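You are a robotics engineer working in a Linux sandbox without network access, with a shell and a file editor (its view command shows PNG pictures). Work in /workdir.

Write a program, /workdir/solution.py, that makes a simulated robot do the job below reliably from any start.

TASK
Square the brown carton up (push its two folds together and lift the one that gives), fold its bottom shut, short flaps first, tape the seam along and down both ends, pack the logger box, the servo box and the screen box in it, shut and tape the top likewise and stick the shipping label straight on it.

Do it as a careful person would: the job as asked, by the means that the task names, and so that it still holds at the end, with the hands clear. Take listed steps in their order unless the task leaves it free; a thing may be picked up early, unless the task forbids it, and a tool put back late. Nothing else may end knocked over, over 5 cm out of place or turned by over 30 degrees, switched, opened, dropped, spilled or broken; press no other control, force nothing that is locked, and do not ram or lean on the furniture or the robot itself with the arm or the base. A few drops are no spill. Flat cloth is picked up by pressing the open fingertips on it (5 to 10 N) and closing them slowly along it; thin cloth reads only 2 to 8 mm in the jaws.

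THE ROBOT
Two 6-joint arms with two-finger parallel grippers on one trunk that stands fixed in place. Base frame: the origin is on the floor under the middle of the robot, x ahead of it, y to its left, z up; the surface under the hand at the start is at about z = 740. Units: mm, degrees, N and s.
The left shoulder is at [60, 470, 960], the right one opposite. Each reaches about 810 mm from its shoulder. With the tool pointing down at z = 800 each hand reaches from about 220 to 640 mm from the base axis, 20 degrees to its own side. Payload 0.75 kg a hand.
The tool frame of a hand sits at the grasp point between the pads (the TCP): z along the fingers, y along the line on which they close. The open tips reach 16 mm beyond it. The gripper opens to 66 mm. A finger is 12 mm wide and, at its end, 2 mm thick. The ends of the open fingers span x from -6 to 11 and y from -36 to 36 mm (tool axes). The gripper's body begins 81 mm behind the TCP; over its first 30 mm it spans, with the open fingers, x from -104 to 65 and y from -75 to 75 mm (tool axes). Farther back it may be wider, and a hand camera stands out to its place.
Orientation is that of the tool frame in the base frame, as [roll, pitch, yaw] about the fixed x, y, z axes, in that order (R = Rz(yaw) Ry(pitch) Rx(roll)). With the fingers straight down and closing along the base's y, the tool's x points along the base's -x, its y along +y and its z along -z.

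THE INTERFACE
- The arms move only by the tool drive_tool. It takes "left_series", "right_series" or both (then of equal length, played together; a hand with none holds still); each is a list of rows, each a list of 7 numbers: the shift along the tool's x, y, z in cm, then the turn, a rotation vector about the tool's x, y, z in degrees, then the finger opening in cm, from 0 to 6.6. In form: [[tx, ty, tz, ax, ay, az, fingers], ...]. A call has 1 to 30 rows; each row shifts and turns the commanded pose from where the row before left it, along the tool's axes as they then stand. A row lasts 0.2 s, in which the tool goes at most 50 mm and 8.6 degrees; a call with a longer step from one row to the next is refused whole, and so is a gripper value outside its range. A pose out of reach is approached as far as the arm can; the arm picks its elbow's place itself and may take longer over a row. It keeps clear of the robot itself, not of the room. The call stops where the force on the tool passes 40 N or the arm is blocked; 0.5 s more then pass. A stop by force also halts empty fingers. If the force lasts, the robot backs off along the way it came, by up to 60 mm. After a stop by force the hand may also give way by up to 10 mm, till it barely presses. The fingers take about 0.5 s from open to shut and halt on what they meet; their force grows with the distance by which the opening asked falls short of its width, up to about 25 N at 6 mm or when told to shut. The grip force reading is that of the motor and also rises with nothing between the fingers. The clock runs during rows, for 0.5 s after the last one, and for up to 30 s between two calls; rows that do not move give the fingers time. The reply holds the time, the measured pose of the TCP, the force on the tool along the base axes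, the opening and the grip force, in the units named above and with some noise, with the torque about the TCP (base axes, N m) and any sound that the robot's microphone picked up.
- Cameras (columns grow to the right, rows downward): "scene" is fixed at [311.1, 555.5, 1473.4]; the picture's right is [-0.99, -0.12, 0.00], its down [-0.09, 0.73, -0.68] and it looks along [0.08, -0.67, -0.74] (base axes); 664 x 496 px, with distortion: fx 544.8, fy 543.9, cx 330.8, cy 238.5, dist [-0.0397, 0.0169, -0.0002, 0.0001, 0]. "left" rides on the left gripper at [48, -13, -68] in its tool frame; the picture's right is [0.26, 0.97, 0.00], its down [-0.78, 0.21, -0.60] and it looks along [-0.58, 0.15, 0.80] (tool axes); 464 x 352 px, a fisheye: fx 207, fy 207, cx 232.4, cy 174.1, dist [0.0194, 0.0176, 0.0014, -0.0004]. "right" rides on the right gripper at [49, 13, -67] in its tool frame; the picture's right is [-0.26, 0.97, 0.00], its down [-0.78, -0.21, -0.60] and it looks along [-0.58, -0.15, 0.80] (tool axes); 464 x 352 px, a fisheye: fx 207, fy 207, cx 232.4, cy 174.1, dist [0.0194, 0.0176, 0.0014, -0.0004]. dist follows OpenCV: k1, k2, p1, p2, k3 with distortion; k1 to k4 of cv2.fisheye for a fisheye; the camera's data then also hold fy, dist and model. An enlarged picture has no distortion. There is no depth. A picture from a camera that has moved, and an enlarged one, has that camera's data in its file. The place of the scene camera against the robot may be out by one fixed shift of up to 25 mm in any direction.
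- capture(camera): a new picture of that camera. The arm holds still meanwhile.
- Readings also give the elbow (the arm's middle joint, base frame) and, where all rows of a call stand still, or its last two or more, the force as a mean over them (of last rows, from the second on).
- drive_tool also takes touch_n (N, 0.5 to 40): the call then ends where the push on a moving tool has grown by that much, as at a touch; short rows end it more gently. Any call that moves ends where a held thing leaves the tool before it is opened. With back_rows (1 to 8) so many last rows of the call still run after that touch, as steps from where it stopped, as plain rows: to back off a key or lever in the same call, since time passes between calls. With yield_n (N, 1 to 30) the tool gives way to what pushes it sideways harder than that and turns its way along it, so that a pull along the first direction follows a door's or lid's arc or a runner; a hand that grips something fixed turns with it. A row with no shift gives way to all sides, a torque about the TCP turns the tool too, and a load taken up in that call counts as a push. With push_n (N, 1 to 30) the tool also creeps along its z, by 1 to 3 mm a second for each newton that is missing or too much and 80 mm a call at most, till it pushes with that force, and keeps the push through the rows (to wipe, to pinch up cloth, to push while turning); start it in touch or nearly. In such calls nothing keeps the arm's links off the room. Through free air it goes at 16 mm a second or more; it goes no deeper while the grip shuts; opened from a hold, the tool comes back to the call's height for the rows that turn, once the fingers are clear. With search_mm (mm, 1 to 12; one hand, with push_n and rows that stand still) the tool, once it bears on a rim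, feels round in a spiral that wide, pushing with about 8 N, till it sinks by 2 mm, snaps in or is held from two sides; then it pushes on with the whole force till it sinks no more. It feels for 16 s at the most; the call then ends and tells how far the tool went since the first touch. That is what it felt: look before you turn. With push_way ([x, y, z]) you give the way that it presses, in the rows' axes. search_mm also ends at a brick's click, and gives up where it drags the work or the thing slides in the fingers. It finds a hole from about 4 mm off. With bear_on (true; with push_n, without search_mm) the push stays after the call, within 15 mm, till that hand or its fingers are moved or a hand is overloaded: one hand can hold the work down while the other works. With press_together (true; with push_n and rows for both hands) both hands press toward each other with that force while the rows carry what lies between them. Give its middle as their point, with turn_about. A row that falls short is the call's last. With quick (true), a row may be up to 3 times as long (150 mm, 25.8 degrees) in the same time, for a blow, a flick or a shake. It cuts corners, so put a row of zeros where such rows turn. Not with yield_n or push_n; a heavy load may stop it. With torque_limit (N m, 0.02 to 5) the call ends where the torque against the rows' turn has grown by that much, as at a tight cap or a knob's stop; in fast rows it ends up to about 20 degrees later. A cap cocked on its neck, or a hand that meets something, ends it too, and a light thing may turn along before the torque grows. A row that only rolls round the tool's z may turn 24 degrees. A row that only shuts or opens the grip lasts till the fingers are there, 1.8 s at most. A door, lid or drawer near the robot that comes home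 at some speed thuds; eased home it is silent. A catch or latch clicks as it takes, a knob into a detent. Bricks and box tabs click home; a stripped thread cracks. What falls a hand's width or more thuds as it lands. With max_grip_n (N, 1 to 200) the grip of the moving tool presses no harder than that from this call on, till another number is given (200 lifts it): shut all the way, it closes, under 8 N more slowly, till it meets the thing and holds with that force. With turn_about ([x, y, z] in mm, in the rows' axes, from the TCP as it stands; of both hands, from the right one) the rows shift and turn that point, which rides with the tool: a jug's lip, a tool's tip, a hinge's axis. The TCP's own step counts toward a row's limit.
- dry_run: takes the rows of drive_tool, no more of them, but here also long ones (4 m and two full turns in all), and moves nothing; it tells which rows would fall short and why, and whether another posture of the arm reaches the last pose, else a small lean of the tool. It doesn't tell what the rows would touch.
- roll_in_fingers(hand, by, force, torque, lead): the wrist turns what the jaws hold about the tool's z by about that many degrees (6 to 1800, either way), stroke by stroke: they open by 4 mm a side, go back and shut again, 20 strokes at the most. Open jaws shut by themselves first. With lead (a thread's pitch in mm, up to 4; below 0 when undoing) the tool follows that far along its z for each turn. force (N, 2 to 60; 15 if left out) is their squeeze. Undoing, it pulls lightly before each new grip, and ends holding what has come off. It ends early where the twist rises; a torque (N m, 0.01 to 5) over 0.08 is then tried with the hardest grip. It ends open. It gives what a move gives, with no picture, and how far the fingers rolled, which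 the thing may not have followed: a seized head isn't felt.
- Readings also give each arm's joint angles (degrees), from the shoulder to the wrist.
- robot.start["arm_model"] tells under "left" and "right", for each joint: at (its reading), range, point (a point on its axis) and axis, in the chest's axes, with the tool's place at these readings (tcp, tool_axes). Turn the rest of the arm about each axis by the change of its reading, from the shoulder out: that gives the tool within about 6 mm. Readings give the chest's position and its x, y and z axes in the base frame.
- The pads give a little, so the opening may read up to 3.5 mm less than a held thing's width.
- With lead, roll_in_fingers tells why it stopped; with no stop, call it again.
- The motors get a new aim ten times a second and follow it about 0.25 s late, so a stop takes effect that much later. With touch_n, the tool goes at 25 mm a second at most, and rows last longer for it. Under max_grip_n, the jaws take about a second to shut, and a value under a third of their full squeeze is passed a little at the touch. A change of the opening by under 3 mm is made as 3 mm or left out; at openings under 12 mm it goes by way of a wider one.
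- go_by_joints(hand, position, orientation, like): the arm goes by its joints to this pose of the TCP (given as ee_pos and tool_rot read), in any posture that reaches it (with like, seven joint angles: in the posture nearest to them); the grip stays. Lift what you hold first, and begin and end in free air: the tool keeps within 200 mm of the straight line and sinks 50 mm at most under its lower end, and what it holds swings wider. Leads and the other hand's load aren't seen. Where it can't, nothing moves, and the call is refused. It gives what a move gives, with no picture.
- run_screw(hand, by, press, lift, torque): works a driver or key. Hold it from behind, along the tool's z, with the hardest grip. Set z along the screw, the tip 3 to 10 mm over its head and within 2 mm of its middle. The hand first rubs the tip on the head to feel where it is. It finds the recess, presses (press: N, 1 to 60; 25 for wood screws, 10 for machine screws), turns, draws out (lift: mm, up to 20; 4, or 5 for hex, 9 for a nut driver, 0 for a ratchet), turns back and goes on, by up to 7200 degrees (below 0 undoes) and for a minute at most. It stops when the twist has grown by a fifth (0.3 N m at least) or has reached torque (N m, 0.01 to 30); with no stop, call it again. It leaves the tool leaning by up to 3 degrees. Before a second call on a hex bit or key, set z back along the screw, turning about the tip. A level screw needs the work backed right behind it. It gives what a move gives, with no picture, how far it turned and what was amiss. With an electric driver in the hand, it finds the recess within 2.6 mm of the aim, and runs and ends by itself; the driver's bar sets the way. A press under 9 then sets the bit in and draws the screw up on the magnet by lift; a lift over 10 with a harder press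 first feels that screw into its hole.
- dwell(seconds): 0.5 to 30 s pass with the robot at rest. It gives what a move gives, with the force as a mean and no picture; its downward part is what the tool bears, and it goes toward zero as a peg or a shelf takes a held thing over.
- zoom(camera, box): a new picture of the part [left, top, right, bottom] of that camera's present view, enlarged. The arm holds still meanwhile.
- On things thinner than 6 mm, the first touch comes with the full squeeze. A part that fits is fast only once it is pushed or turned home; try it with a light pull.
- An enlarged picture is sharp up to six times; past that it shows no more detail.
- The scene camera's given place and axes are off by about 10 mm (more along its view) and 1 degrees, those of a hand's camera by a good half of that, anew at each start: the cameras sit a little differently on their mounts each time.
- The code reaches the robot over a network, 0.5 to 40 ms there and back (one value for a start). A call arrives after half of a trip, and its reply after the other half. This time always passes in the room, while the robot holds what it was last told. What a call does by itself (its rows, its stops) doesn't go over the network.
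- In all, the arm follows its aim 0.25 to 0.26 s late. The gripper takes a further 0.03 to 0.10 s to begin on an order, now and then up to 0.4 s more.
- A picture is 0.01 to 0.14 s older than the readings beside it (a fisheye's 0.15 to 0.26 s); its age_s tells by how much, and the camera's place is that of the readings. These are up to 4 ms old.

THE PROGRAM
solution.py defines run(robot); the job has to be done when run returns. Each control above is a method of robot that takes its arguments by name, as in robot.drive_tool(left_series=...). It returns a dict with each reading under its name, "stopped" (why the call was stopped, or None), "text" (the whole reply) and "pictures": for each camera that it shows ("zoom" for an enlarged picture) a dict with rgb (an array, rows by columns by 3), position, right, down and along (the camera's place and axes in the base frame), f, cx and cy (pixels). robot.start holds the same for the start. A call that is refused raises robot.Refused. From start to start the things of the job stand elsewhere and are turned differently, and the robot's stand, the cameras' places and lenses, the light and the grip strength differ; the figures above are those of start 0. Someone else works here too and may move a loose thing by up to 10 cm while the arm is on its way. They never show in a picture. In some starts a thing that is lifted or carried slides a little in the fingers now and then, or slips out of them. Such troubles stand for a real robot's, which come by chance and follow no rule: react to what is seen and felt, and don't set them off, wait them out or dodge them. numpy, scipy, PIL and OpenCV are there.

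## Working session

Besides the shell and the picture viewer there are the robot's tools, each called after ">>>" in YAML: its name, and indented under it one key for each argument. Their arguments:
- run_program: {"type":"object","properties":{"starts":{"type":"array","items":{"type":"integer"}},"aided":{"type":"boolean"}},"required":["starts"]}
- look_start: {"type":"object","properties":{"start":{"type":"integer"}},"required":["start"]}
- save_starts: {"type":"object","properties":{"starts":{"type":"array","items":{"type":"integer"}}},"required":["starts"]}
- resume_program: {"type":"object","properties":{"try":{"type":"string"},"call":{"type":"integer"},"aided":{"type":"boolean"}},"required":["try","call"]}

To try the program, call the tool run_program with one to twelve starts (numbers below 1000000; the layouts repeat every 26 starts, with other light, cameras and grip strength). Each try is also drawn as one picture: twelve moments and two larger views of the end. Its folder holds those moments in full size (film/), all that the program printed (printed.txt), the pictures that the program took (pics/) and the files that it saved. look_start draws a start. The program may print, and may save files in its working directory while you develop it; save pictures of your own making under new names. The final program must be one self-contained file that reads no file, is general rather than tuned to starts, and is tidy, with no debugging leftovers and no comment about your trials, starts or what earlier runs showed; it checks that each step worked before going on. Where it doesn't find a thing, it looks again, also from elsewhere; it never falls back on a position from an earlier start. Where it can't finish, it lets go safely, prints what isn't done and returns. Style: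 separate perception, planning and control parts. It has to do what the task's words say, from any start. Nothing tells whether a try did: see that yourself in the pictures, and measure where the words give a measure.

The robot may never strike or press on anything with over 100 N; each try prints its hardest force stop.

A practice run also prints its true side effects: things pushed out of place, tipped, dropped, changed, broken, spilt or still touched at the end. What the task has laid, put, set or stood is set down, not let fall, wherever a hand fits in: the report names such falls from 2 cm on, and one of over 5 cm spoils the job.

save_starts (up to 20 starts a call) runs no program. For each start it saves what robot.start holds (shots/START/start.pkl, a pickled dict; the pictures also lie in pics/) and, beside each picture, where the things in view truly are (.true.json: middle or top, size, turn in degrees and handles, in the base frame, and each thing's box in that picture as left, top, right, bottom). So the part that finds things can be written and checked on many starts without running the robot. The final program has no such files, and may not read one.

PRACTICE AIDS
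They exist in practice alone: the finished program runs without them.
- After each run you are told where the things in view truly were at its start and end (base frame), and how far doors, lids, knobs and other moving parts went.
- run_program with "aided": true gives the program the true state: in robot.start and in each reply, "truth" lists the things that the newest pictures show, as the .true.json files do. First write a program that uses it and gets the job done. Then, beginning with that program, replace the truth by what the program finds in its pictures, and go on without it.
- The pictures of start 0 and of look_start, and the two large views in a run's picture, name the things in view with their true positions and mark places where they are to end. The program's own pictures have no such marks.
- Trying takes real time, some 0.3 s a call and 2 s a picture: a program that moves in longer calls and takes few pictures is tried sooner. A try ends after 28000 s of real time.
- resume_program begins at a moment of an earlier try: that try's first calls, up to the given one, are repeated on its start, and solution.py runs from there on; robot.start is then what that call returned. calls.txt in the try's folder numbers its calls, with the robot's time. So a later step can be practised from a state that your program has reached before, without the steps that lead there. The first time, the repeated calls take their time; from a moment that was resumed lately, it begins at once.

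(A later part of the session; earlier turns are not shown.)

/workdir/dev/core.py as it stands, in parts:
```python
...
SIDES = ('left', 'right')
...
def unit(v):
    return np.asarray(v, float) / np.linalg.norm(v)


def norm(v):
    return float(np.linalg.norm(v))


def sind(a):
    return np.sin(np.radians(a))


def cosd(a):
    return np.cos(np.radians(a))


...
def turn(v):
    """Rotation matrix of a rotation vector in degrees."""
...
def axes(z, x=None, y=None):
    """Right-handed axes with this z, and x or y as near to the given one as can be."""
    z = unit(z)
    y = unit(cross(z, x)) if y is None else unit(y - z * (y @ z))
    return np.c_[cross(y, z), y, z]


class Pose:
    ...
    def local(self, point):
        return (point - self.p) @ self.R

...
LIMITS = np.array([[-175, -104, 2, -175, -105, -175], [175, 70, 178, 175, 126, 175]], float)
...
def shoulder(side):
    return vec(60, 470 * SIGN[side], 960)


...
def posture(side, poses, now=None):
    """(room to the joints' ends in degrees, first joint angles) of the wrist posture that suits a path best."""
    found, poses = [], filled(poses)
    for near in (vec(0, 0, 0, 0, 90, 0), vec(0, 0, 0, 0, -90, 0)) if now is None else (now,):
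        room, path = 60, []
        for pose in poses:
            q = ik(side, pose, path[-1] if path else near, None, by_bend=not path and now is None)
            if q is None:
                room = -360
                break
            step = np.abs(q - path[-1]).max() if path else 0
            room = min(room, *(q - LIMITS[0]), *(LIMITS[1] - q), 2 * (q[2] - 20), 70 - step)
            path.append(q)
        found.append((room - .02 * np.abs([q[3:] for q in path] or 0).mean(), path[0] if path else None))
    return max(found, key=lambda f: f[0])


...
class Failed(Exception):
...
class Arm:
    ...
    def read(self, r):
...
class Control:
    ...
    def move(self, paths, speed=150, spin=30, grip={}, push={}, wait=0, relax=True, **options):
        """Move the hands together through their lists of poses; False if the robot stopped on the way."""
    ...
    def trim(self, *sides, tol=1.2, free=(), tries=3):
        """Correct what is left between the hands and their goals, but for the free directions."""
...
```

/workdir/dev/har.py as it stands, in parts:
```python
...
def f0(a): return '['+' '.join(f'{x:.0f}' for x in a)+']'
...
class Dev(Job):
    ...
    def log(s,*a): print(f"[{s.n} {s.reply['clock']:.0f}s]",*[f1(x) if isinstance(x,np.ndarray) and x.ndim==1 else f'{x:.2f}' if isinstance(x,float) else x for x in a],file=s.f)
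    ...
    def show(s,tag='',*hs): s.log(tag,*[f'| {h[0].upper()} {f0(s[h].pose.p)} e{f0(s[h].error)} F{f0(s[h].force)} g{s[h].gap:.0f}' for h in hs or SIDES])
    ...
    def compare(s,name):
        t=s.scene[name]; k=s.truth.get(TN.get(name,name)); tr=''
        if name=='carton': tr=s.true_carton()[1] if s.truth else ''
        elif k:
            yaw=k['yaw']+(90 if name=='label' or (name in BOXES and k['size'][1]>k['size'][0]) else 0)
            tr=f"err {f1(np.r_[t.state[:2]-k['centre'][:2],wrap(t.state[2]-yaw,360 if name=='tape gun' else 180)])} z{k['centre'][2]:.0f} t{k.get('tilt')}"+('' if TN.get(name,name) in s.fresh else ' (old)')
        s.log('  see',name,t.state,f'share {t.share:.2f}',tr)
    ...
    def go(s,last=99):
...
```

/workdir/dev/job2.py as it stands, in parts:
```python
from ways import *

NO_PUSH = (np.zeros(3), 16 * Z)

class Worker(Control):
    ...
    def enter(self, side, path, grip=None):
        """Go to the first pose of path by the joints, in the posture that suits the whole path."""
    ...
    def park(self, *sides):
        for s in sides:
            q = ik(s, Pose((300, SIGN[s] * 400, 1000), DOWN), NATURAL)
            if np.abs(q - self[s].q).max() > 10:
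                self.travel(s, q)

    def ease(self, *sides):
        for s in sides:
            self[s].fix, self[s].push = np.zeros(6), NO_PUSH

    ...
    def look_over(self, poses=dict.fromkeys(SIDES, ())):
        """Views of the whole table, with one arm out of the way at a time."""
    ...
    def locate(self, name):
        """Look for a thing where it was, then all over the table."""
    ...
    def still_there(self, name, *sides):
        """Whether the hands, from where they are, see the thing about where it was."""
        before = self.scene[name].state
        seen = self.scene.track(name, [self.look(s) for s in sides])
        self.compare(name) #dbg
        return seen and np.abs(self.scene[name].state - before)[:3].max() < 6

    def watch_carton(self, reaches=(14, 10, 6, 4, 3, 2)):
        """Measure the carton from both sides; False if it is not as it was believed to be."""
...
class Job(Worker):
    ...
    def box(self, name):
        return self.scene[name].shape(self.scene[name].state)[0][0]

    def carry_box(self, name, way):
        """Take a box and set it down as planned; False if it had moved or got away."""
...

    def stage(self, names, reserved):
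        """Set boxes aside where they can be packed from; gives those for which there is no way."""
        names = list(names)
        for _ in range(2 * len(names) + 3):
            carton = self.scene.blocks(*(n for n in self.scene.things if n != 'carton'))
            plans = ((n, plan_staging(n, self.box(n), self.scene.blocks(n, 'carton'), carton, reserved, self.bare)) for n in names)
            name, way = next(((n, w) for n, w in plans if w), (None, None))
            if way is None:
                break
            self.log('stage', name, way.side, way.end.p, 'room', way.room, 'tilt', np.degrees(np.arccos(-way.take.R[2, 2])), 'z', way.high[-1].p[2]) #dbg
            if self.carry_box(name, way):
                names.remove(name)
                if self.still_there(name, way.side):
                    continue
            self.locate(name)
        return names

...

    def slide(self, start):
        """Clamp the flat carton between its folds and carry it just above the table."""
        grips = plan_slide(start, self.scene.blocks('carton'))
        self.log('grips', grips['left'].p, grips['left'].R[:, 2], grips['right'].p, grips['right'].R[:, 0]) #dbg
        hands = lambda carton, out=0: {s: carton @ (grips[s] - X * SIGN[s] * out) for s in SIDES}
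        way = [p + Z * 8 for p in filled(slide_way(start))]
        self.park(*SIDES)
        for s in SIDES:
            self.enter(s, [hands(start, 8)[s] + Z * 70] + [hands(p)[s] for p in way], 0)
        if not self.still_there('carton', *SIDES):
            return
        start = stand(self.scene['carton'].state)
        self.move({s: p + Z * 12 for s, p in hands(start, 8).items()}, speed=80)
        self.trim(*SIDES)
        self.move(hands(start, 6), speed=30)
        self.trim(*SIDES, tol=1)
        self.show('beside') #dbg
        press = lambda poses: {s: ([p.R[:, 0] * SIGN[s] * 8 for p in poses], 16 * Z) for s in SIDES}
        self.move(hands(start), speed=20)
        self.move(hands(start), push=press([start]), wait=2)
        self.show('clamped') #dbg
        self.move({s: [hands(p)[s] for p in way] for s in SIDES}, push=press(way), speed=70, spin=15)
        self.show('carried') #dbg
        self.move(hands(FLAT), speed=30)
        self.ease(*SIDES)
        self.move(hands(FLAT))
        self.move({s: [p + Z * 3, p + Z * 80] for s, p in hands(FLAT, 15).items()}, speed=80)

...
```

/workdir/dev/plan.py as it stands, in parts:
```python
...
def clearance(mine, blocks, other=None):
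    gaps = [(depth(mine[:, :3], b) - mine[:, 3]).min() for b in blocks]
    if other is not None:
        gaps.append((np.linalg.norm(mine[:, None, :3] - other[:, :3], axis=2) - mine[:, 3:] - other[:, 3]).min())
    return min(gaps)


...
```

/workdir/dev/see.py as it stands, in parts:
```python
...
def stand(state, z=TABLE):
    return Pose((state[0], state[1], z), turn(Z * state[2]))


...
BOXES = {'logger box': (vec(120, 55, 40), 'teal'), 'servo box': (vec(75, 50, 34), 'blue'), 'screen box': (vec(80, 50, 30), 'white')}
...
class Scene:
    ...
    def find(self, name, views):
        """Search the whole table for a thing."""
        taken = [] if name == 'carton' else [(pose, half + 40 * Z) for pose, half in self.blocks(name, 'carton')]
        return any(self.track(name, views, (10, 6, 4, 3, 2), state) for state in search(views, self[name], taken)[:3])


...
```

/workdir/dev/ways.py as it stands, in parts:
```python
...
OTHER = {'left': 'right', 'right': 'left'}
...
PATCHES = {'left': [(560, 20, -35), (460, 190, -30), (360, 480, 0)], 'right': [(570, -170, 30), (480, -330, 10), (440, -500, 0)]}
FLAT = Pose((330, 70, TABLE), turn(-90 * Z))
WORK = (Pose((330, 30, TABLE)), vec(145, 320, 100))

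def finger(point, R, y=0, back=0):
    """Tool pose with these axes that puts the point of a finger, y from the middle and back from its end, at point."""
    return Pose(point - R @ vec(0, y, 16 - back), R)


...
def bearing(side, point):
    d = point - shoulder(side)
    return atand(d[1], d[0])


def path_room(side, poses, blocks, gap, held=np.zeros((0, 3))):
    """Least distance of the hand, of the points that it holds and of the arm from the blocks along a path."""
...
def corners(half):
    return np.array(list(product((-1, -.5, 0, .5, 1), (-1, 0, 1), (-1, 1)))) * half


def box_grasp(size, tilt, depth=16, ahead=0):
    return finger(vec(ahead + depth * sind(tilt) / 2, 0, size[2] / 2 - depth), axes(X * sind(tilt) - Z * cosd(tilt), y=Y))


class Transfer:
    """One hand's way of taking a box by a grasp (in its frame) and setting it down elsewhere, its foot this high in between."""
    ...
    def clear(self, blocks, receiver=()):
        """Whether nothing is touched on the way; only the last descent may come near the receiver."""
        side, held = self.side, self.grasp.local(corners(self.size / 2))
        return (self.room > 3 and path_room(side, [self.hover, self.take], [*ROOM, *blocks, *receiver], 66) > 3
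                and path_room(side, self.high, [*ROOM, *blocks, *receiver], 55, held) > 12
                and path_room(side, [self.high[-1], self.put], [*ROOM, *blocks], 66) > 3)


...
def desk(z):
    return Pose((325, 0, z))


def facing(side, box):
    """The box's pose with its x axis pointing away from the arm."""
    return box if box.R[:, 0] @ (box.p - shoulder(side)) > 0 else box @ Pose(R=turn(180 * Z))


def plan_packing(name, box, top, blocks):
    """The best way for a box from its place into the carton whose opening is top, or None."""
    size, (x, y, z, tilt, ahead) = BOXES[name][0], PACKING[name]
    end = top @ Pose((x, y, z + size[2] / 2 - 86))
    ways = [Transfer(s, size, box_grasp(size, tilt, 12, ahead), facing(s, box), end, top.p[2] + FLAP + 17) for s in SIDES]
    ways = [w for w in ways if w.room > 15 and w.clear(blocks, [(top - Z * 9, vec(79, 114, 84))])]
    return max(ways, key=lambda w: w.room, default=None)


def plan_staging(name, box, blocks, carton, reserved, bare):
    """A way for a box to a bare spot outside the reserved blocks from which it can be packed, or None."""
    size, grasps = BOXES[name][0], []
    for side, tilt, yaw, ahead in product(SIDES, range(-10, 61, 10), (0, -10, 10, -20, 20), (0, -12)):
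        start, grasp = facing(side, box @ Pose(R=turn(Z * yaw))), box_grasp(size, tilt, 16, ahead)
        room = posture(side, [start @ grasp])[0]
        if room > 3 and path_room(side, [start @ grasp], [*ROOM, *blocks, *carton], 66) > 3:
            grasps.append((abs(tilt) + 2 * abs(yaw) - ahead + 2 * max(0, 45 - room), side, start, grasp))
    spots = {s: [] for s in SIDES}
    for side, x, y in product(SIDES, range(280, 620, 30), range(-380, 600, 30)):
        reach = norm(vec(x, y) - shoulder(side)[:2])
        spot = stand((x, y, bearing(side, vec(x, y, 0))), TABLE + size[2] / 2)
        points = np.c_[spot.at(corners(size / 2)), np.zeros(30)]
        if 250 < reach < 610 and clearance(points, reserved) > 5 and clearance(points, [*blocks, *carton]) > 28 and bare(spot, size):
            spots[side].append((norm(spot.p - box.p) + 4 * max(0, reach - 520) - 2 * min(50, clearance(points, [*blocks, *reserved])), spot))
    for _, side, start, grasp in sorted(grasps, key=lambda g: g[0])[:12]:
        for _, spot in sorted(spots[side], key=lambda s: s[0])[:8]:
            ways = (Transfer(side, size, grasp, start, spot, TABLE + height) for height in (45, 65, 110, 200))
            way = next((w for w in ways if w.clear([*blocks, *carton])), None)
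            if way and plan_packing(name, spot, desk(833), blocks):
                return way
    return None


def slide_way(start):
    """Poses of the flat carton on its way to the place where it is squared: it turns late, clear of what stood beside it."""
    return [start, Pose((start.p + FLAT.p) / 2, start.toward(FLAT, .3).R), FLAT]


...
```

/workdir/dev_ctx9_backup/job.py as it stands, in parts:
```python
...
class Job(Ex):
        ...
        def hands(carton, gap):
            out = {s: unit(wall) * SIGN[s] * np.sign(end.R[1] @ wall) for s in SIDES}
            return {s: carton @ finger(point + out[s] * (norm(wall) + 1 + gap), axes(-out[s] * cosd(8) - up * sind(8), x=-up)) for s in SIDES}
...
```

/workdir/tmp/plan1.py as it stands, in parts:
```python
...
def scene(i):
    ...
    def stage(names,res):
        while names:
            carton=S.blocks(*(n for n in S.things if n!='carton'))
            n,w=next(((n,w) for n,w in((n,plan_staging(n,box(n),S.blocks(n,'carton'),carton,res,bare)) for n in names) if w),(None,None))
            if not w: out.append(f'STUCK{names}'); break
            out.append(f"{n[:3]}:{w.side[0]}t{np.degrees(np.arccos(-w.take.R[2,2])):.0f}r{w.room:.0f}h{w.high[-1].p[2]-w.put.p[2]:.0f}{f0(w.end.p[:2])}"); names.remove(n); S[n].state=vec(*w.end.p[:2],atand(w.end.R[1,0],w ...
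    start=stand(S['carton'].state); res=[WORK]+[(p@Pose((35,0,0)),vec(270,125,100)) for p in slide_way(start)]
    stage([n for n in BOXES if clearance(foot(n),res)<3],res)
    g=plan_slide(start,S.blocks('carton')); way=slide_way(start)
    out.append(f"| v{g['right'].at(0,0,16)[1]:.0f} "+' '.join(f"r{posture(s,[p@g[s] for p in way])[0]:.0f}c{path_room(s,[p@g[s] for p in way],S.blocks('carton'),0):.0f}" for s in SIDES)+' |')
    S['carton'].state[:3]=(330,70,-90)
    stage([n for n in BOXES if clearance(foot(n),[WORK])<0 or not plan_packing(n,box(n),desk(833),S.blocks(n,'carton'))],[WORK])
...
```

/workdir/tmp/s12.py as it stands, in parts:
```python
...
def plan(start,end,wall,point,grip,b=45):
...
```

```bash
cd /workdir && python3 - <<'E'
s=open('dev/core.py').read()
s=s.replace("room = min(room, *(q - LIMITS[0]), *(LIMITS[1] - q), 2 * (q[2] - 20), 70 - step)","room = min(room, *(q - LIMITS[0]), *((LIMITS[1] - q) * (1, 3, 1, 1, 1, 1)), 2 * (q[2] - 20), 70 - step)")
open('dev/core.py','w').write(s)
E
python3 -c "
import pickle
d=pickle.load(open('/workdir/shots/0/start.pkl','rb'))
print([j['range'] for j in d['arm_model']['left']['joints']] if 'joints' in d['arm_model']['left'] else d['arm_model']['left'])"
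cat > tmp/plan2.py <<'E'
from plan1 import *
for i,n in ((0,'servo box'),(6,'servo box'),(7,'servo box'),(8,'screen box'),(9,'screen box'),(10,'servo box'),(13,'screen box'),(15,'servo box'),(17,'screen box'),(21,'servo box'),(14,'logger box'),(23,'servo box'),(11,'screen box')):
    S=scene(i); box=S[n].shape(S[n].state)[0][0]; size=BOXES[n][0]; out=[]
    blocks=S.blocks('carton',*BOXES)
    for side, tilt, yaw, ahead in product(SIDES, range(-10, 61, 10), (0, -10, 10, -20, 20,-30,30), (0, -12,-24)):
        start, grasp = facing(side, box @ Pose(R=turn(Z * yaw))), box_grasp(size, tilt, 16, ahead)
        room,q = posture(side, [start @ grasp])
        if room>-20: out.append((round(room),side[0],tilt,yaw,ahead,round(path_room(side,[start@grasp],ROOM,66)),round(path_room(side,[start@grasp],blocks,66)),f0(q[1:3])))
    out.sort(key=lambda o:-(min(o[0],30)-abs(o[3])/3-abs(o[4])/3-o[2]/10+5*min(0,o[5]-3,o[6]-3)))
    print(i,n,f0(S[n].state),*out[:3])
E
cd tmp && python3 plan2.py
```

```text
{'at': [61.88, 25.83, 0.0, 52.8, 0.1, 102.44, 61.6], 'range': [[-175.0, 175.0], [-104.0, 70.0], [0.0, 0.0], [2.0, 178.0], [-175.0, 175.0], [-105.0, 126.0], [-175.0, 175.0]], 'point': [[60.0, 470.0, -48.1], [60.0, 470.0, 0.0], [60.0, 470.0, 0.0], [146.9, 307.4, 244.1], [239.3, 134.5, 283.5], [285.5, 48.1, 303.2], [284.4, 49.7, 198.5]], 'axis': [[0.0, 0.0, -1.0], [0.8819, 0.4714, 0.0], [0.0, 0.0, 0.0], [0.8819, 0.4714, 0.0], [-0.4621, 0.8646, -0.1972], [0.8821, 0.4711, -0.0018], [0.0103, -0.0156, 0.9998]], 'slides': [False, False, False, False, False, False, False], 'tcp': [283.5, 51.2, 103.5], 'tool_axes': [[-0.9999, 0.0044, 0.0096], [0.0045, 0.9999, 0.0156], [-0.0095, 0.0156, -0.9998]]}
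0 servo box [605 -196 231] (29, 'r', 10, 0, 0, 16, 9, '[60 47]') (26, 'r', 10, 10, 0, 16, 11, '[61 45]') (34, 'r', 10, 10, -12, 16, 6, '[58 50]')
6 servo box [581 -155 85] (32, 'r', 20, 0, 0, 15, 119, '[59 51]') (39, 'r', 30, 0, 0, 14, 104, '[57 59]') (40, 'r', 40, 0, 0, 12, 92, '[56 64]')
7 servo box [647 112 216] (22, 'l', 50, -30, -24, 11, 209, '[62 58]') (19, 'l', 40, -30, -24, 12, 209, '[63 50]') (16, 'l', 50, -30, -12, 11, 209, '[64 54]')
8 screen box [608 67 -126] (1, 'r', 60, -10, -24, 4, 86, '[69 50]') (-3, 'r', 60, 0, -24, 4, 72, '[71 48]') (-4, 'r', 50, -10, -24, 7, 89, '[71 39]')
9 screen box [674 -129 -108] (-12, 'r', 30, -30, 0, 10, 7, '[74 25]') (25, 'r', 40, -30, -12, 8, -4, '[61 55]') (7, 'r', 30, -30, -12, 10, -1, '[68 37]')
10 servo box [591 -210 -12] (40, 'r', 10, 0, 0, 16, 25, '[56 55]') (55, 'r', 20, 0, 0, 15, 29, '[51 66]') (59, 'r', 30, 0, 0, 14, 32, '[49 75]')
13 screen box [640 -103 -38] (16, 'r', 50, 30, -24, 7, 63, '[64 54]') (14, 'r', 40, 30, -24, 8, 60, '[65 47]') (11, 'r', 50, 30, -12, 7, 58, '[66 51]')
15 servo box [609 54 242] (6, 'r', 60, -10, -24, 8, 123, '[68 53]') (9, 'r', 60, -20, -24, 8, 134, '[67 55]') (3, 'r', 50, -10, -24, 11, 129, '[69 44]')
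17 screen box [608 -150 102] (19, 'r', 20, -30, 0, 11, 3, '[64 43]') (15, 'r', 20, -20, -12, 11, 3, '[65 40]') (7, 'r', 20, -20, 0, 11, 3, '[67 35]')
21 servo box [462 -126 205] (40, 'r', -10, 0, 0, 17, 21, '[56 54]') (59, 'r', 0, 0, 0, 18, 14, '[48 70]') (60, 'r', 10, 0, 0, 16, 11, '[43 82]')
14 logger box [601 -39 146] (18, 'l', 50, 0, -24, 17, 197, '[64 53]') (19, 'l', 60, 0, -24, 14, 198, '[63 61]') (21, 'l', 50, -10, -24, 17, 204, '[63 55]')
23 servo box [583 -35 170] (30, 'r', 40, 30, 0, 12, 59, '[60 57]') (34, 'r', 50, 30, 0, 11, 59, '[58 67]') (26, 'r', 50, 20, 0, 11, 70, '[61 60]')
11 screen box [634 -120 149] (30, 'r', 40, 30, -12, 8, 164, '[60 58]') (26, 'r', 50, 30, 0, 7, 163, '[61 61]') (31, 'r', 50, 30, -12, 7, 169, '[59 65]')
```

```bash
cd /workdir && cat > tmp/plan3.py <<'E'
from plan1 import *
for i,n in ((0,'servo box'),(6,'servo box'),(10,'servo box'),(21,'servo box')):
    S=scene(i); box=S[n].shape(S[n].state)[0][0]; size,(x,y,z,tilt,ahead)=BOXES[n][0],PACKING[n]; top=desk(833)
    blocks=S.blocks('carton',n)
    w=Transfer('right', size, box_grasp(size, tilt, 12, ahead), facing('right', box), top @ Pose((x, y, z + size[2] / 2 - 86)), top.p[2] + FLAP + 17)
    rec=[(top - Z * 9, vec(79, 114, 84))]; held=w.grasp.local(corners(size/2))
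    print(i,w.room,[round(posture('right',[p])[0]) for p in w.path],[round(path_room('right',[w.hover,w.take],b,66)) for b in(ROOM,blocks,rec)],[round(path_room('right',w.high,b,55,held)) for b in(ROOM,blocks,rec)])
E
cd tmp && python3 plan3.py
```

```text
0 27.32015887495265 [48, 32, 42, 51, 27, 45] [20, 12, 134] [45, 11, 17]
6 19.47332198038518 [38, 19, 29, 45, 27, 45] [20, 66, 106] [45, 47, 17]
10 27.19020790898213 [54, 43, 51, 52, 27, 45] [20, 27, 117] [45, 42, 17]
21 27.34356503013013 [60, 60, 60, 58, 27, 45] [20, 11, -11] [45, 35, -6]
```

```bash
cd /workdir && python3 - <<'E'
s=open('dev/ways.py').read()
s=s.replace("55, held) > 12","55, held) > 8")
s=s.replace("return (self.room > 3 and","return (self.room > 12 and")
s=s.replace("ways = [w for w in ways if w.room > 15 and w.clear(","ways = [w for w in ways if w.clear(")
s=s.replace("range(-10, 61, 10), (0, -10, 10, -20, 20), (0, -12)):","range(-10, 51, 10), (0, -10, 10, -20, 20), (0, -12)):")
s=s.replace("if room > 3 and path_room(side, [start @ grasp]","if room > 16 and path_room(side, [start @ grasp]")
s=s.replace("- ahead + 2 * max(0, 45 - room)","- ahead + 1.5 * max(0, 45 - room)")
s=s.replace('''def slide_way(''','''def footprint(name, box):
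    return np.c_[box.at(corners(BOXES[name][0] / 2)), np.zeros(30)]


def plan_drag(name, box, blocks):
    """(hand, its pose on the box, shift) that draws a far box nearer to an arm, or None."""
    found = []
    for side, swing, length, tilt in product(SIDES, (0, 20, -20, 40, -40), (100, 70, 45), (20, 30, 40, 50)):
        out = turn(Z * bearing(side, box.p))[:, 0]
        shift = -turn(Z * swing) @ out * length
        press = finger(box.p + out * 10 + Z * (BOXES[name][0][2] / 2 + 8.5 * sind(tilt)), axes(out * sind(tilt) - Z * cosd(tilt), x=-Z))
        if (posture(side, [press, press + shift])[0] > 30 and all(clearance(footprint(name, box + shift * t), blocks) > 10 for t in (.3, .65, 1))
                and path_room(side, [press + Z * 50, press, press + shift], blocks, 20) > 10):
            found.append((max(540, norm((box.p + shift - shoulder(side))[:2])) + (abs(swing) + length + tilt) / 5, side, press, shift))
    return min(found, key=lambda f: f[0])[1:] if found else None


def slide_way(''')
s=s.replace("points = np.c_[spot.at(corners(size / 2)), np.zeros(30)]","points = footprint(name, spot)")
open('dev/ways.py','w').write(s)

j=open('dev/job2.py').read()
a=j.index("    def stage(self"); b=j.index("    def slide(self")
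j=j[:a]+'''    def drag_box(self, name, side, press, shift):
        """Draw a box along the table under the fingertips."""
        self.park(OTHER[side])
        self.enter(side, [press + Z * 50, press, press + shift], 20)
        if self.still_there(name, side):
            self.move({side: press + Z * 12})
            self.trim(side)
            self.move({side: press}, push={side: (-6 * Z, 16 * Z)}, speed=30, wait=1)
            self.show('pressed', side) #dbg
            self.move({side: press + shift}, push={side: (4 * unit(shift) - 6 * Z, 16 * Z)}, speed=40)
            self.show('dragged', side) #dbg
            self.ease(side)
            self.move({side: self[side].pose + Z * 50})
            self.scene[name].state = self.scene[name].state + shift

    def stage(self, astray, reserved):
        """Bring the boxes that are astray to places from which they can be packed."""
        for _ in range(8):
            names = [n for n in BOXES if astray(n)]
            carton = self.scene.blocks(*(n for n in self.scene.things if n != 'carton'))
            lifts = ((n, plan_staging(n, self.box(n), self.scene.blocks(n, 'carton'), carton, reserved, self.bare)) for n in names)
            drags = ((n, plan_drag(n, self.box(n), self.scene.blocks(n) + [WORK])) for n in names)
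            name, way = next(((n, w) for n, w in chained(lifts, drags) if w), (None, None))
            if way is None:
                self.log('left', names) #dbg
                return
            if isinstance(way, Transfer):
                self.log('stage', name, way.side, way.end.p, 'room', way.room, 'tilt', np.degrees(np.arccos(-way.take.R[2, 2])), 'z', way.high[-1].p[2]) #dbg
                if self.carry_box(name, way) and self.still_there(name, way.side):
                    continue
            else:
                self.log('drag', name, way[0], way[2], 'tilt', np.degrees(np.arccos(-way[1].R[2, 2]))) #dbg
                self.drag_box(name, *way)
            self.locate(name)
            self.compare(name) #dbg

    def make_room(self):
        """Clear the boxes from the middle of the table and bring the flat carton there."""
        carton = self.scene['carton']
        within = lambda name, blocks: clearance(footprint(name, self.box(name)), blocks) < 0
        for _ in range(5):
            start = stand(carton.state)
            if norm(start.p - FLAT.p) < 25 and abs(carton.state[2] + 90) < 8:
                break
            reserved = [WORK] + [(p @ Pose((35, 0, 0)), vec(270, 125, 100)) for p in slide_way(start)]
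            self.stage(lambda n: within(n, reserved), reserved)
            self.slide(start)
            if not self.watch_carton() and not self.scene.find('carton', self.look_over()):
                raise Failed('the carton is not to be found')
        else:
            raise Failed('the flat carton does not come to the middle')
        self.stage(lambda n: within(n, [WORK]) or not plan_packing(n, self.box(n), desk(833), self.scene.blocks(n, 'carton')), [WORK])

'''+j[b:]
j=j.replace("        self.move(hands(FLAT), speed=30)\n","        self.move(hands(FLAT), speed=30)\n        self.scene['carton'].state = vec(*FLAT.p[:2], -90, 2.5)\n")
j=j.replace("from ways import *\n","from ways import *\nfrom itertools import chain as chained\n")
open('dev/job2.py','w').write(j)

t=open('tmp/plan1.py').read()
t=t.replace("            if not w: out.append(f'STUCK{names}'); break\n","""            if not w:
                n,w=next(((n,w) for n,w in((n,plan_drag(n,box(n),S.blocks(n)+[WORK])) for n in names) if w),(None,None))
                if not w or len(out)>8: out.append(f'STUCK{names}'); break
                S[n].state=S[n].state+w[2]*.85; out.append(f"DRAG {n[:3]}:{w[0][0]}t{np.degrees(np.arccos(-w[1].R[2,2])):.0f}{f0(w[2][:2])}")
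                if plan_packing(n,box(n),desk(833),S.blocks(n,'carton')): names.remove(n)
                continue
""")
open('tmp/plan1.py','w').write(t)
E
python3 tmp/plan1.py
```

```text
0 | v0 r47c71 r35c84 | scr:rt30r35h65[400 -380] sq 21 lrr 1s
1 log:lt0r48h45[370 430] | v0 r46c83 r53c89 | scr:rt40r22h200[490 -350] sq 44 llr 1s
2 ser:lt0r48h45[370 430] | v0 r47c75 r52c16 | scr:rt40r22h110[550 -230] sq 104 llr 1s
3 log:lt40r31h45[430 430] | v0 r47c40 r50c15 | ser:lt20r18h45[550 220] sq 128 llr 1s
4 log:lt0r49h45[370 430] | v0 r46c83 r53c28 | ser:lt30r26h45[550 220] scr:rt30r20h110[520 -350] sq 57 llr 1s
5 log:lt0r54h45[430 430] ser:lt40r40h45[550 220] | v0 r44c42 r36c20 | sq 56 llr 1s
6 log:lt0r48h45[430 430] | v0 r47c89 r35c109 | sq 81 lrr 1s
7 log:lt0r54h45[430 430] | v0 r46c89 r53c30 | scr:rt40r21h110[520 -320] DRAG ser:lt40[-44 55] ser:lt30r19h45[550 220] sq 52 llr 1s
8 log:lt0r42h45[340 430] ser:lt0r51h45[550 220] | v0 r47c45 r52c112 | DRAG scr:lt40[-17 68] STUCK['screen box'] sq 120 ll- 1s
9 ser:lt20r41h45[550 220] | v0 r47c39 r53c15 | log:lt50r21h45[430 430] STUCK['screen box'] sq 58 ll- 1s
10 | v0 r46c164 r53c59 | log:lt40r18h45[550 220] scr:rt40r13h110[490 -350] sq 44 lrr 1s
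11 log:lt0r51h45[430 430] ser:lt0r36h45[310 520] | v-60 r36c108 r38c17 | scr:rt50r17h45[550 -290] sq 82 llr 1s
12 log:lt0r42h45[340 430] | v0 r47c52 r26c102 | ser:lt40r24h45[550 220] scr:lt50r21h45[550 520] sq 62 lll 1s
13 log:lt0r58h45[430 430] | v0 r30c52 r34c50 | ser:lt40r32h45[550 220] DRAG scr:rt40[-38 -24] scr:rt40r17h200[490 -350] sq 44 llr 1s
14 ser:lt0r55h45[400 430] | v0 r45c88 r48c112 | DRAG log:rt40[-9 -44] STUCK['logger box'] sq 85 -lr 1s
15 log:lt0r54h45[400 430] | v0 r47c85 r53c15 | scr:rt40r18h45[550 -170] DRAG ser:lt40[-16 68] DRAG ser:lt30[-13 43] ser:lt30r19h45[550 220] sq 58 llr 2s
16 log:lt0r36h45[310 430] ser:lt0r51h45[550 220] scr:lt0r60h45[460 520] | v0 r47c45 r40c155 | sq 126 lll 1s
17 log:lt0r48h45[370 430] | v0 r47c64 r51c63 | DRAG scr:rt20[-39 -23] sq 58 llr 1s
18 log:lt0r42h45[340 430] ser:lt0r51h45[550 220] | v0 r46c78 r53c59 | scr:rt30r35h110[460 -380] sq 57 llr 1s
19 log:lt0r57h45[430 430] scr:lt20r41h45[550 520] | v0 r47c40 r50c15 | sq 128 lll 1s
20 ser:lt0r59h45[430 430] | v0 r46c96 r36c96 | log:lt50r22h45[580 520] scr:lt30r29h45[550 220] sq 72 lll 1s
21 log:lt30r39h45[430 430] ser:rt0r53h110[370 -350] scr:lt0r50h45[550 220] | v0 r47c67 r30c30 | sq -6 lrl 1s
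22 log:lt0r48h45[370 430] ser:lt0r37h65[310 550] scr:lt0r49h45[550 520] | v0 r38c77 r46c124 | sq 121 lll 1s
23 log:lt0r42h45[340 430] scr:lt0r44h45[550 220] | v0 r46c78 r53c52 | ser:rt40r22h110[490 -350] sq 42 lrl 1s
24 log:lt0r59h45[430 430] | v0 r47c89 r51c15 | ser:lt30r49h45[550 220] scr:rt40r20h110[460 -380] sq 57 llr 1s
25 log:lt0r60h45[430 430] | v-85 r32c110 r39c5 | ser:lt30r27h45[550 220] scr:rt40r12h65[550 -290] sq 40 llr 1s
```

```bash
cd /workdir && python3 - <<'E'
s=open('dev/ways.py').read()
s=s.replace("(0, -10, 10, -20, 20), (0, -12)):","(0, -10, 10, -20, 20), (0, -12, -size[0] / 4)):")
s=s.replace("4 * max(0, reach - 520)","5 * max(0, reach - 490)")
s=s.replace("if (posture(side, [press, press + shift])[0] > 30 and","room = posture(side, [press, press + shift])[0]\n        if (room > 15 and")
s=s.replace("+ (abs(swing) + length + tilt) / 5, side","+ (abs(swing) + length + tilt) / 5 - min(room, 40), side")
s=s.replace("(0, 20, -20, 40, -40), (100, 70, 45)","(0, 20, -20, 40, -40, 55, -55), (100, 70, 45)")
s=s.replace("WORK = (Pose((330, 30, TABLE)), vec(145, 320, 100))","WORK = [(Pose((330, 30, TABLE)), vec(145, 320, 100)), (Pose((330, -290, TABLE)), vec(45, 55, 100))]")
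open('dev/ways.py','w').write(s)
for f in ('dev/job2.py','tmp/plan1.py'):
    j=open(f).read()
    j=j.replace("self.scene.blocks(n) + [WORK]","self.scene.blocks(n)").replace("S.blocks(n)+[WORK]","S.blocks(n)").replace("[WORK]","WORK")
    open(f,'w').write(j)
E
python3 tmp/plan1.py
```

```text
0 | v0 r47c71 r35c84 | scr:rt30r41h110[430 -350] sq 33 lrr 1s
1 log:lt0r48h45[370 430] | v0 r46c83 r53c89 | scr:rt40r22h200[490 -350] sq 44 llr 1s
2 ser:lt0r48h45[370 430] | v0 r47c75 r52c16 | scr:rt40r21h110[520 -350] sq 57 llr 1s
3 log:lt40r31h45[430 430] | v0 r47c40 r50c15 | ser:lt20r18h45[550 520] sq 128 llr 1s
4 log:lt0r49h45[370 430] | v0 r46c83 r53c28 | ser:lt30r26h45[520 520] scr:rt50r37h110[520 -350] sq 57 llr 1s
5 log:lt0r54h45[430 430] ser:lt40r21h45[550 520] | v0 r44c89 r36c20 | sq 56 llr 1s
6 log:lt0r48h45[430 430] | v0 r47c89 r35c109 | sq 81 lrr 1s
7 log:lt0r54h45[430 430] | v0 r46c89 r53c30 | scr:rt40r21h110[520 -320] DRAG ser:lt50[-85 52] sq 52 llr 1s
8 log:lt0r42h45[340 430] ser:lt0r59h45[490 520] | v0 r47c73 r52c112 | DRAG scr:lt40[-81 59] scr:lt10r21h45[550 220] sq 120 lll 1s
9 ser:lt20r42h45[430 430] | v0 r47c93 r53c15 | log:lt50r21h45[550 520] DRAG scr:rt40[-99 -16] sq 58 llr 1s
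10 | v0 r46c164 r53c59 | log:lt40r31h45[430 430] scr:rt40r13h110[490 -350] sq 44 lrr 1s
11 log:lt0r51h45[430 430] ser:lt0r36h45[310 520] | v-60 r36c108 r38c17 | scr:rt40r20h200[520 -350] sq 57 llr 1s
12 log:lt0r42h45[340 430] | v0 r47c52 r26c102 | ser:lt40r34h45[520 520] scr:lt50r18h45[550 220] sq 62 lll 1s
13 log:lt0r58h45[430 430] | v0 r30c52 r34c50 | ser:lt40r32h110[550 520] DRAG scr:rt40[-85 -53] sq 111 llr 1s
14 ser:lt0r55h45[400 430] | v0 r45c88 r48c112 | log:lt50r22h45[550 520] sq 85 llr 1s
15 log:lt0r54h45[400 430] | v0 r47c85 r53c15 | scr:rt40r18h45[550 -170] DRAG ser:lt50[-80 60] ser:lt20r19h45[520 520] sq 58 llr 1s
16 log:lt0r36h45[310 430] ser:lt0r52h45[520 520] scr:lt0r55h65[400 520] | v0 r47c73 r40c155 | sq 126 lll 1s
17 log:lt0r48h45[370 430] | v0 r47c64 r51c63 | DRAG scr:rt30[-86 -50] sq 58 llr 1s
18 log:lt0r42h45[340 430] ser:lt0r59h45[490 520] | v0 r46c78 r53c59 | scr:rt30r35h110[460 -380] sq 57 llr 1s
19 log:lt0r57h45[430 430] scr:lt20r41h65[520 520] | v0 r47c40 r50c15 | sq 128 lll 1s
20 ser:lt0r59h45[430 430] | v0 r46c96 r36c96 | log:lt50r15h45[550 520] scr:lt30r14h45[310 430] sq 72 lll 1s
21 log:lt30r39h45[430 430] ser:rt0r43h110[610 -380] scr:lt0r60h65[460 550] | v0 r47c89 r30c30 | sq 5 lrl 1s
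22 log:lt0r48h45[370 430] ser:lt0r37h65[310 550] scr:lt0r49h45[520 520] | v0 r38c77 r46c124 | sq 121 lll 1s
23 log:lt0r42h45[340 430] scr:lt0r44h45[490 520] | v0 r46c78 r53c52 | ser:rt40r22h110[490 -350] sq 42 lrl 1s
24 log:lt0r59h45[430 430] | v0 r47c89 r51c15 | ser:lt30r49h45[550 520] scr:rt40r20h110[460 -380] sq 57 llr 1s
25 log:lt0r60h45[430 430] | v-85 r32c110 r39c5 | ser:lt30r27h45[550 520] scr:rt40r12h65[550 -290] sq 40 llr 1s
```

```bash
cd /workdir && sed -i 's/FLAT = Pose((330, 70, TABLE)/FLAT = Pose((330, 85, TABLE)/; s/WORK = \[(Pose((330, 30, TABLE)), vec(145, 320, 100)), (Pose((330, -290, TABLE))/WORK = [(Pose((330, 40, TABLE)), vec(145, 320, 100)), (Pose((330, -275, TABLE))/' dev/ways.py
```

```text
(no output)
```

>>> run_program:
  starts: [0,8,25]
  aided: true

```text
start 0: the program ran to its end; ended at 157 s after 120 calls; force stops 2, the hardest at 43 N; side effects: none; picture: runs/094_start0/film.png
truly, at the start (base frame, mm): brown carton middle [324.0, -44.0, 742.0], turned -94.0 degrees; logger box middle [542.0, 143.0, 760.0], turned -27.0 degrees; brown carton inside top [284.0, -41.0, 818.0], turned -94.0 degrees; servo box middle [605.0, -196.0, 757.0], turned 141.0 degrees; screen box middle [520.0, -31.0, 755.0], turned 75.0 degrees; shipping label middle [539.0, -321.0, 815.0], turned -87.0 degrees; brown carton back top flap middle [396.0, -200.0, 751.0], turned to 0.0 degrees (shut 90.0, open 0.0); brown carton back wall middle [312.0, -194.0, 751.0], turned to 178.0 degrees (shut 90.0, open 0.0); brown carton back bottom flap middle [229.0, -187.0, 751.0], turned to 0.0 degrees (shut 90.0, open 0.0); brown carton front top flap middle [407.0, -51.0, 742.0], turned to 0.0 degrees (shut 90.0, open 0.0);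 label feeder middle [565.0, -320.0, 777.0], turned -87.0 degrees; brown carton left top flap middle [406.0, -15.0, 748.0], turned to 0.0 degrees (shut 90.0, open 0.0); brown carton left wall middle [327.0, -9.0, 748.0], turned to 2.0 degrees (shut 90.0, open 0.0); brown carton front bottom flap middle [240.0, -38.0, 742.0], turned to 0.0 degrees (shut 90.0, open 0.0); brown carton left bottom flap middle [247.0, -3.0, 748.0], turned to 0.0 degrees (shut 90.0, open 0.0); red tape gun middle [458.0, -501.0, 769.0], turned 3.0 degrees
truly, at the end (base frame, mm): brown carton middle [351.0, 154.0, 742.0], turned -84.0 degrees; logger box middle [542.0, 143.0, 760.0], turned -27.0 degrees; brown carton inside top [311.0, 150.0, 818.0], turned -84.0 degrees; servo box middle [605.0, -196.0, 757.0], turned 141.0 degrees; screen box middle [429.0, -380.0, 755.0], turned 13.0 degrees; shipping label middle [539.0, -321.0, 815.0], turned -87.0 degrees; brown carton right wall middle [369.0, -29.0, 757.0], turned to 12.0 degrees (shut 90.0, open 0.0); brown carton back wall middle [365.0, 8.0, 777.0], turned to 168.0 degrees (shut 90.0, open 0.0); brown carton right bottom flap middle [289.0, -36.0, 757.0], turned to 0.0 degrees (shut 90.0, open 0.0); brown carton back top flap middle [449.0, 17.0, 777.0], turned to 0.0 degrees (shut 90.0, open 0.0); brown carton back bottom flap middle [282.0, 0.0, 777.0], turned to 0.0 degrees (shut 90.0, open 0.0); brown carton left wall middle [347.0, 191.0, 761.0], turned to 12.0 degrees (shut 90.0, open 0.0); brown carton left top flap middle [427.0, 199.0, 761.0], turned to 0.0 degrees (shut 90.0, open 0.0); brown carton left bottom flap middle [267.0, 183.0, 761.0], turned to 0.1 degrees (shut 90.0, open 0.0); brown carton front top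 flap middle [434.0, 163.0, 742.0], turned to 0.7 degrees (shut 90.0, open 0.0); brown carton front bottom flap middle [267.0, 146.0, 742.0], turned to 0.1 degrees (shut 90.0, open 0.0)
truly, parts that move: brown carton back top flap turns from 90 (shut) to 0 (open) degrees: 0 at the start, 0 to 0 on the way, 0 at the end; brown carton back wall turns from 90 (shut) to 0 (open) degrees: 178 at the start, 120.4 to 178 on the way, 168 at the end; brown carton back bottom flap turns from 90 (shut) to 0 (open) degrees: 0 at the start, 0 to 0 on the way, 0 at the end; brown carton front top flap turns from 90 (shut) to 0 (open) degrees: 0 at the start, 0 to 1.2 on the way, 0.7 at the end; brown carton left top flap turns from 90 (shut) to 0 (open) degrees: 0 at the start, 0 to 0 on the way, 0 at the end; brown carton left wall turns from 90 (shut) to 0 (open) degrees: 2 at the start, 2 to 59.6 on the way, 12 at the end; brown carton front bottom flap turns from 90 (shut) to 0 (open) degrees: 0 at the start, 0 to 0.3 on the way, 0.1 at the end; brown carton left bottom flap turns from 90 (shut) to 0 (open) degrees: 0 at the start, 0 to 0.1 on the way, 0.1 at the end
FAILED squaring the carton: the right hand cannot reach [339.  85. 856.] | 120 calls 157s sim 167s real

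start 8: the program ran to its end; ended at 221 s after 159 calls; force stops 1, the hardest at 43 N; side effects: parcel right is still touched; parcel back is still touched; picture: runs/094_start8/film.png
truly, at the start (base frame, mm): brown carton middle [423.0, -112.0, 742.0], turned -89.0 degrees; logger box middle [317.0, 213.0, 760.0], turned 15.0 degrees; brown carton inside top [384.0, -113.0, 818.0], turned -89.0 degrees; servo box middle [456.0, 180.0, 757.0], turned -87.0 degrees; screen box middle [608.0, 67.0, 755.0], turned -126.0 degrees; shipping label middle [612.0, -223.0, 815.0], turned -118.0 degrees; brown carton left bottom flap middle [343.0, -78.0, 748.0], turned to 0.0 degrees (shut 90.0, open 0.0); brown carton front bottom flap middle [340.0, -114.0, 742.0], turned to 0.0 degrees (shut 90.0, open 0.0); brown carton left wall middle [423.0, -77.0, 748.0], turned to 2.0 degrees (shut 90.0, open 0.0); brown carton back bottom flap middle [342.0, -263.0, 751.0], turned to 0.0 degrees (shut 90.0, open 0.0); brown carton back wall middle [426.0, -262.0, 751.0], turned to 178.0 degrees (shut 90.0, open 0.0); brown carton left top flap middle [503.0, -76.0, 748.0], turned to 0.0 degrees (shut 90.0, open 0.0); brown carton front top flap middle [507.0, -111.0, 742.0], turned to 0.0 degrees (shut 90.0, open 0.0); brown carton back top flap middle [510.0, -261.0, 751.0], turned to 0.0 degrees (shut 90.0, open 0.0); label feeder middle [635.0, -235.0, 777.0], turned -118.0 degrees
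truly, at the end (base frame, mm): brown carton middle [344.0, 94.0, 742.0], turned -85.0 degrees; brown carton inside top [304.0, 91.0, 818.0], turned -85.0 degrees; servo box middle [486.0, 430.0, 757.0], turned -95.0 degrees; screen box middle [550.0, 309.0, 755.0], turned 162.0 degrees; shipping label middle [612.0, -223.0, 815.0], turned -118.0 degrees; brown carton right wall middle [353.0, -9.0, 818.0], turned to 96.2 degrees (shut 90.0, open 0.0); brown carton right top flap middle [432.0, -2.0, 818.0], turned to -0.0 degrees (shut 90.0, open 0.0); brown carton right bottom flap middle [273.0, -16.0, 818.0], turned to -0.0 degrees (shut 90.0, open 0.0); brown carton back wall middle [342.0, 111.0, 895.0], turned to 83.8 degrees (shut 90.0, open 0.0); brown carton back top flap middle [426.0, 118.0, 895.0], turned to 0.0 degrees (shut 90.0, open 0.0); brown carton back bottom flap middle [259.0, 103.0, 895.0], turned to 0.0 degrees (shut 90.0, open 0.0); brown carton left wall middle [333.0, 214.0, 818.0], turned to 96.2 degrees (shut 90.0, open 0.0); brown carton front top flap middle [427.0, 102.0, 743.0], turned to 1.2 degrees (shut 90.0, open 0.0); brown carton front bottom flap middle [260.0, 87.0, 742.0], turned to -0.0 degrees (shut 90.0, open 0.0); brown carton left top flap middle [412.0, 221.0, 818.0], turned to 0.0 degrees (shut 90.0, open 0.0); brown carton left bottom flap middle [253.0, 207.0, 818.0], turned to 0.0 degrees (shut 90.0, open 0.0)
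truly, parts that move: brown carton left bottom flap turns from 90 (shut) to 0 (open) degrees: 0 at the start, 0 to 0 on the way, 0 at the end; brown carton front bottom flap turns from 90 (shut) to 0 (open) degrees: 0 at the start, 0 to 0 on the way, -0 at the end; brown carton left wall turns from 90 (shut) to 0 (open) degrees: 2 at the start, 2 to 97.1 on the way, 96.2 at the end; brown carton back bottom flap turns from 90 (shut) to 0 (open) degrees: 0 at the start, 0 to 0 on the way, 0 at the end; brown carton back wall turns from 90 (shut) to 0 (open) degrees: 178 at the start, 82.9 to 178 on the way, 83.8 at the end; brown carton left top flap turns from 90 (shut) to 0 (open) degrees: 0 at the start, 0 to 0 on the way, 0 at the end; brown carton front top flap turns from 90 (shut) to 0 (open) degrees: 0 at the start, 0 to 1.3 on the way, 1.2 at the end; brown carton back top flap turns from 90 (shut) to 0 (open) degrees: 0 at the start, 0 to 0 on the way, 0 at the end
FAILED squaring the carton: the right hand cannot reach [340.  84. 856.] | 159 calls 221s sim 237s real

start 25: the program ran to its end; ended at 112 s after 84 calls; force stops 0; side effects: parcel left bottom is still touched; parcel back bottom is still touched; parcel right bottom is still touched; picture: runs/094_start25/film.png
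truly, at the start (base frame, mm): logger box middle [417.0, 166.0, 760.0], turned 20.0 degrees; brown carton inside top [357.0, -109.0, 818.0], turned -77.0 degrees; servo box middle [611.0, 165.0, 757.0], turned 10.0 degrees; screen box middle [639.0, -165.0, 755.0], turned -5.0 degrees; shipping label middle [673.0, -308.0, 815.0], turned -95.0 degrees; brown carton left wall middle [388.0, -66.0, 748.0], turned to 2.0 degrees (shut 90.0, open 0.0); brown carton back bottom flap middle [347.0, -265.0, 751.0], turned to 0.0 degrees (shut 90.0, open 0.0); brown carton left bottom flap middle [310.0, -83.0, 748.0], turned to 0.0 degrees (shut 90.0, open 0.0); brown carton left top flap middle [466.0, -48.0, 748.0], turned to 0.0 degrees (shut 90.0, open 0.0); brown carton back wall middle [429.0, -246.0, 751.0], turned to 178.0 degrees (shut 90.0, open 0.0); brown carton front bottom flap middle [314.0, -119.0, 742.0], turned to 0.0 degrees (shut 90.0, open 0.0); brown carton front top flap middle [477.0, -82.0, 742.0], turned to 0.0 degrees (shut 90.0, open 0.0); red tape gun middle [427.0, -425.0, 769.0], turned 12.0 degrees; brown carton back top flap middle [510.0, -228.0, 751.0], turned to 0.0 degrees (shut 90.0, open 0.0)
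truly, at the end (base frame, mm): logger box middle [450.0, 428.0, 760.0], turned 85.0 degrees; brown carton inside top [295.0, 66.0, 824.0], turned -87.0 degrees; servo box middle [611.0, 165.0, 757.0], turned 10.0 degrees; screen box middle [639.0, -165.0, 755.0], turned -5.0 degrees; shipping label middle [673.0, -308.0, 815.0], turned -95.0 degrees; brown carton right bottom flap middle [260.0, -120.0, 750.0], turned to -1.4 degrees (shut 90.0, open 0.0); brown carton left bottom flap middle [250.0, 99.0, 755.0], turned to -0.0 degrees (shut 90.0, open 0.0); brown carton back bottom flap middle [255.0, -86.0, 758.0], turned to -0.5 degrees (shut 90.0, open 0.0); brown carton front bottom flap middle [248.0, 64.0, 749.0], turned to -0.0 degrees (shut 90.0, open 0.0); brown carton right wall middle [340.0, -117.0, 748.0], turned to 2.0 degrees (shut 90.0, open 0.0); brown carton left wall middle [330.0, 103.0, 752.0], turned to 2.0 degrees (shut 90.0, open 0.0); brown carton back wall middle [339.0, -82.0, 755.0], turned to 178.0 degrees (shut 90.0, open 0.0); brown carton left top flap middle [410.0, 107.0, 749.0], turned to -0.0 degrees (shut 90.0, open 0.0); brown carton right top flap middle [420.0, -113.0, 745.0], turned to 0.2 degrees (shut 90.0, open 0.0); brown carton back top flap middle [422.0, -78.0, 752.0], turned to 0.0 degrees (shut 90.0, open 0.0); brown carton front top flap middle [415.0, 72.0, 743.0], turned to 0.4 degrees (shut 90.0, open 0.0)
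truly, parts that move: brown carton left wall turns from 90 (shut) to 0 (open) degrees: 2 at the start, 2 to 2 on the way, 2 at the end; brown carton back bottom flap turns from 90 (shut) to 0 (open) degrees: 0 at the start, -0.5 to 0 on the way, -0.5 at the end; brown carton left bottom flap turns from 90 (shut) to 0 (open) degrees: 0 at the start, 0 to 0 on the way, -0 at the end; brown carton left top flap turns from 90 (shut) to 0 (open) degrees: 0 at the start, 0 to 0 on the way, -0 at the end; brown carton back wall turns from 90 (shut) to 0 (open) degrees: 178 at the start, 178 to 178 on the way, 178 at the end; brown carton front bottom flap turns from 90 (shut) to 0 (open) degrees: 0 at the start, 0 to 0 on the way, -0 at the end; brown carton front top flap turns from 90 (shut) to 0 (open) degrees: 0 at the start, 0 to 0.4 on the way, 0.4 at the end; brown carton back top flap turns from 90 (shut) to 0 (open) degrees: 0 at the start, 0 to 0 on the way, 0 at the end
CRASH e 268, in call
    reply = getattr(self.robot, name)(**args)
    return self._answer()
           ~~~~~~~~~~~~^^
Refused: it found no way there; nothing moved
 | 84 calls 112s sim 113s real
```

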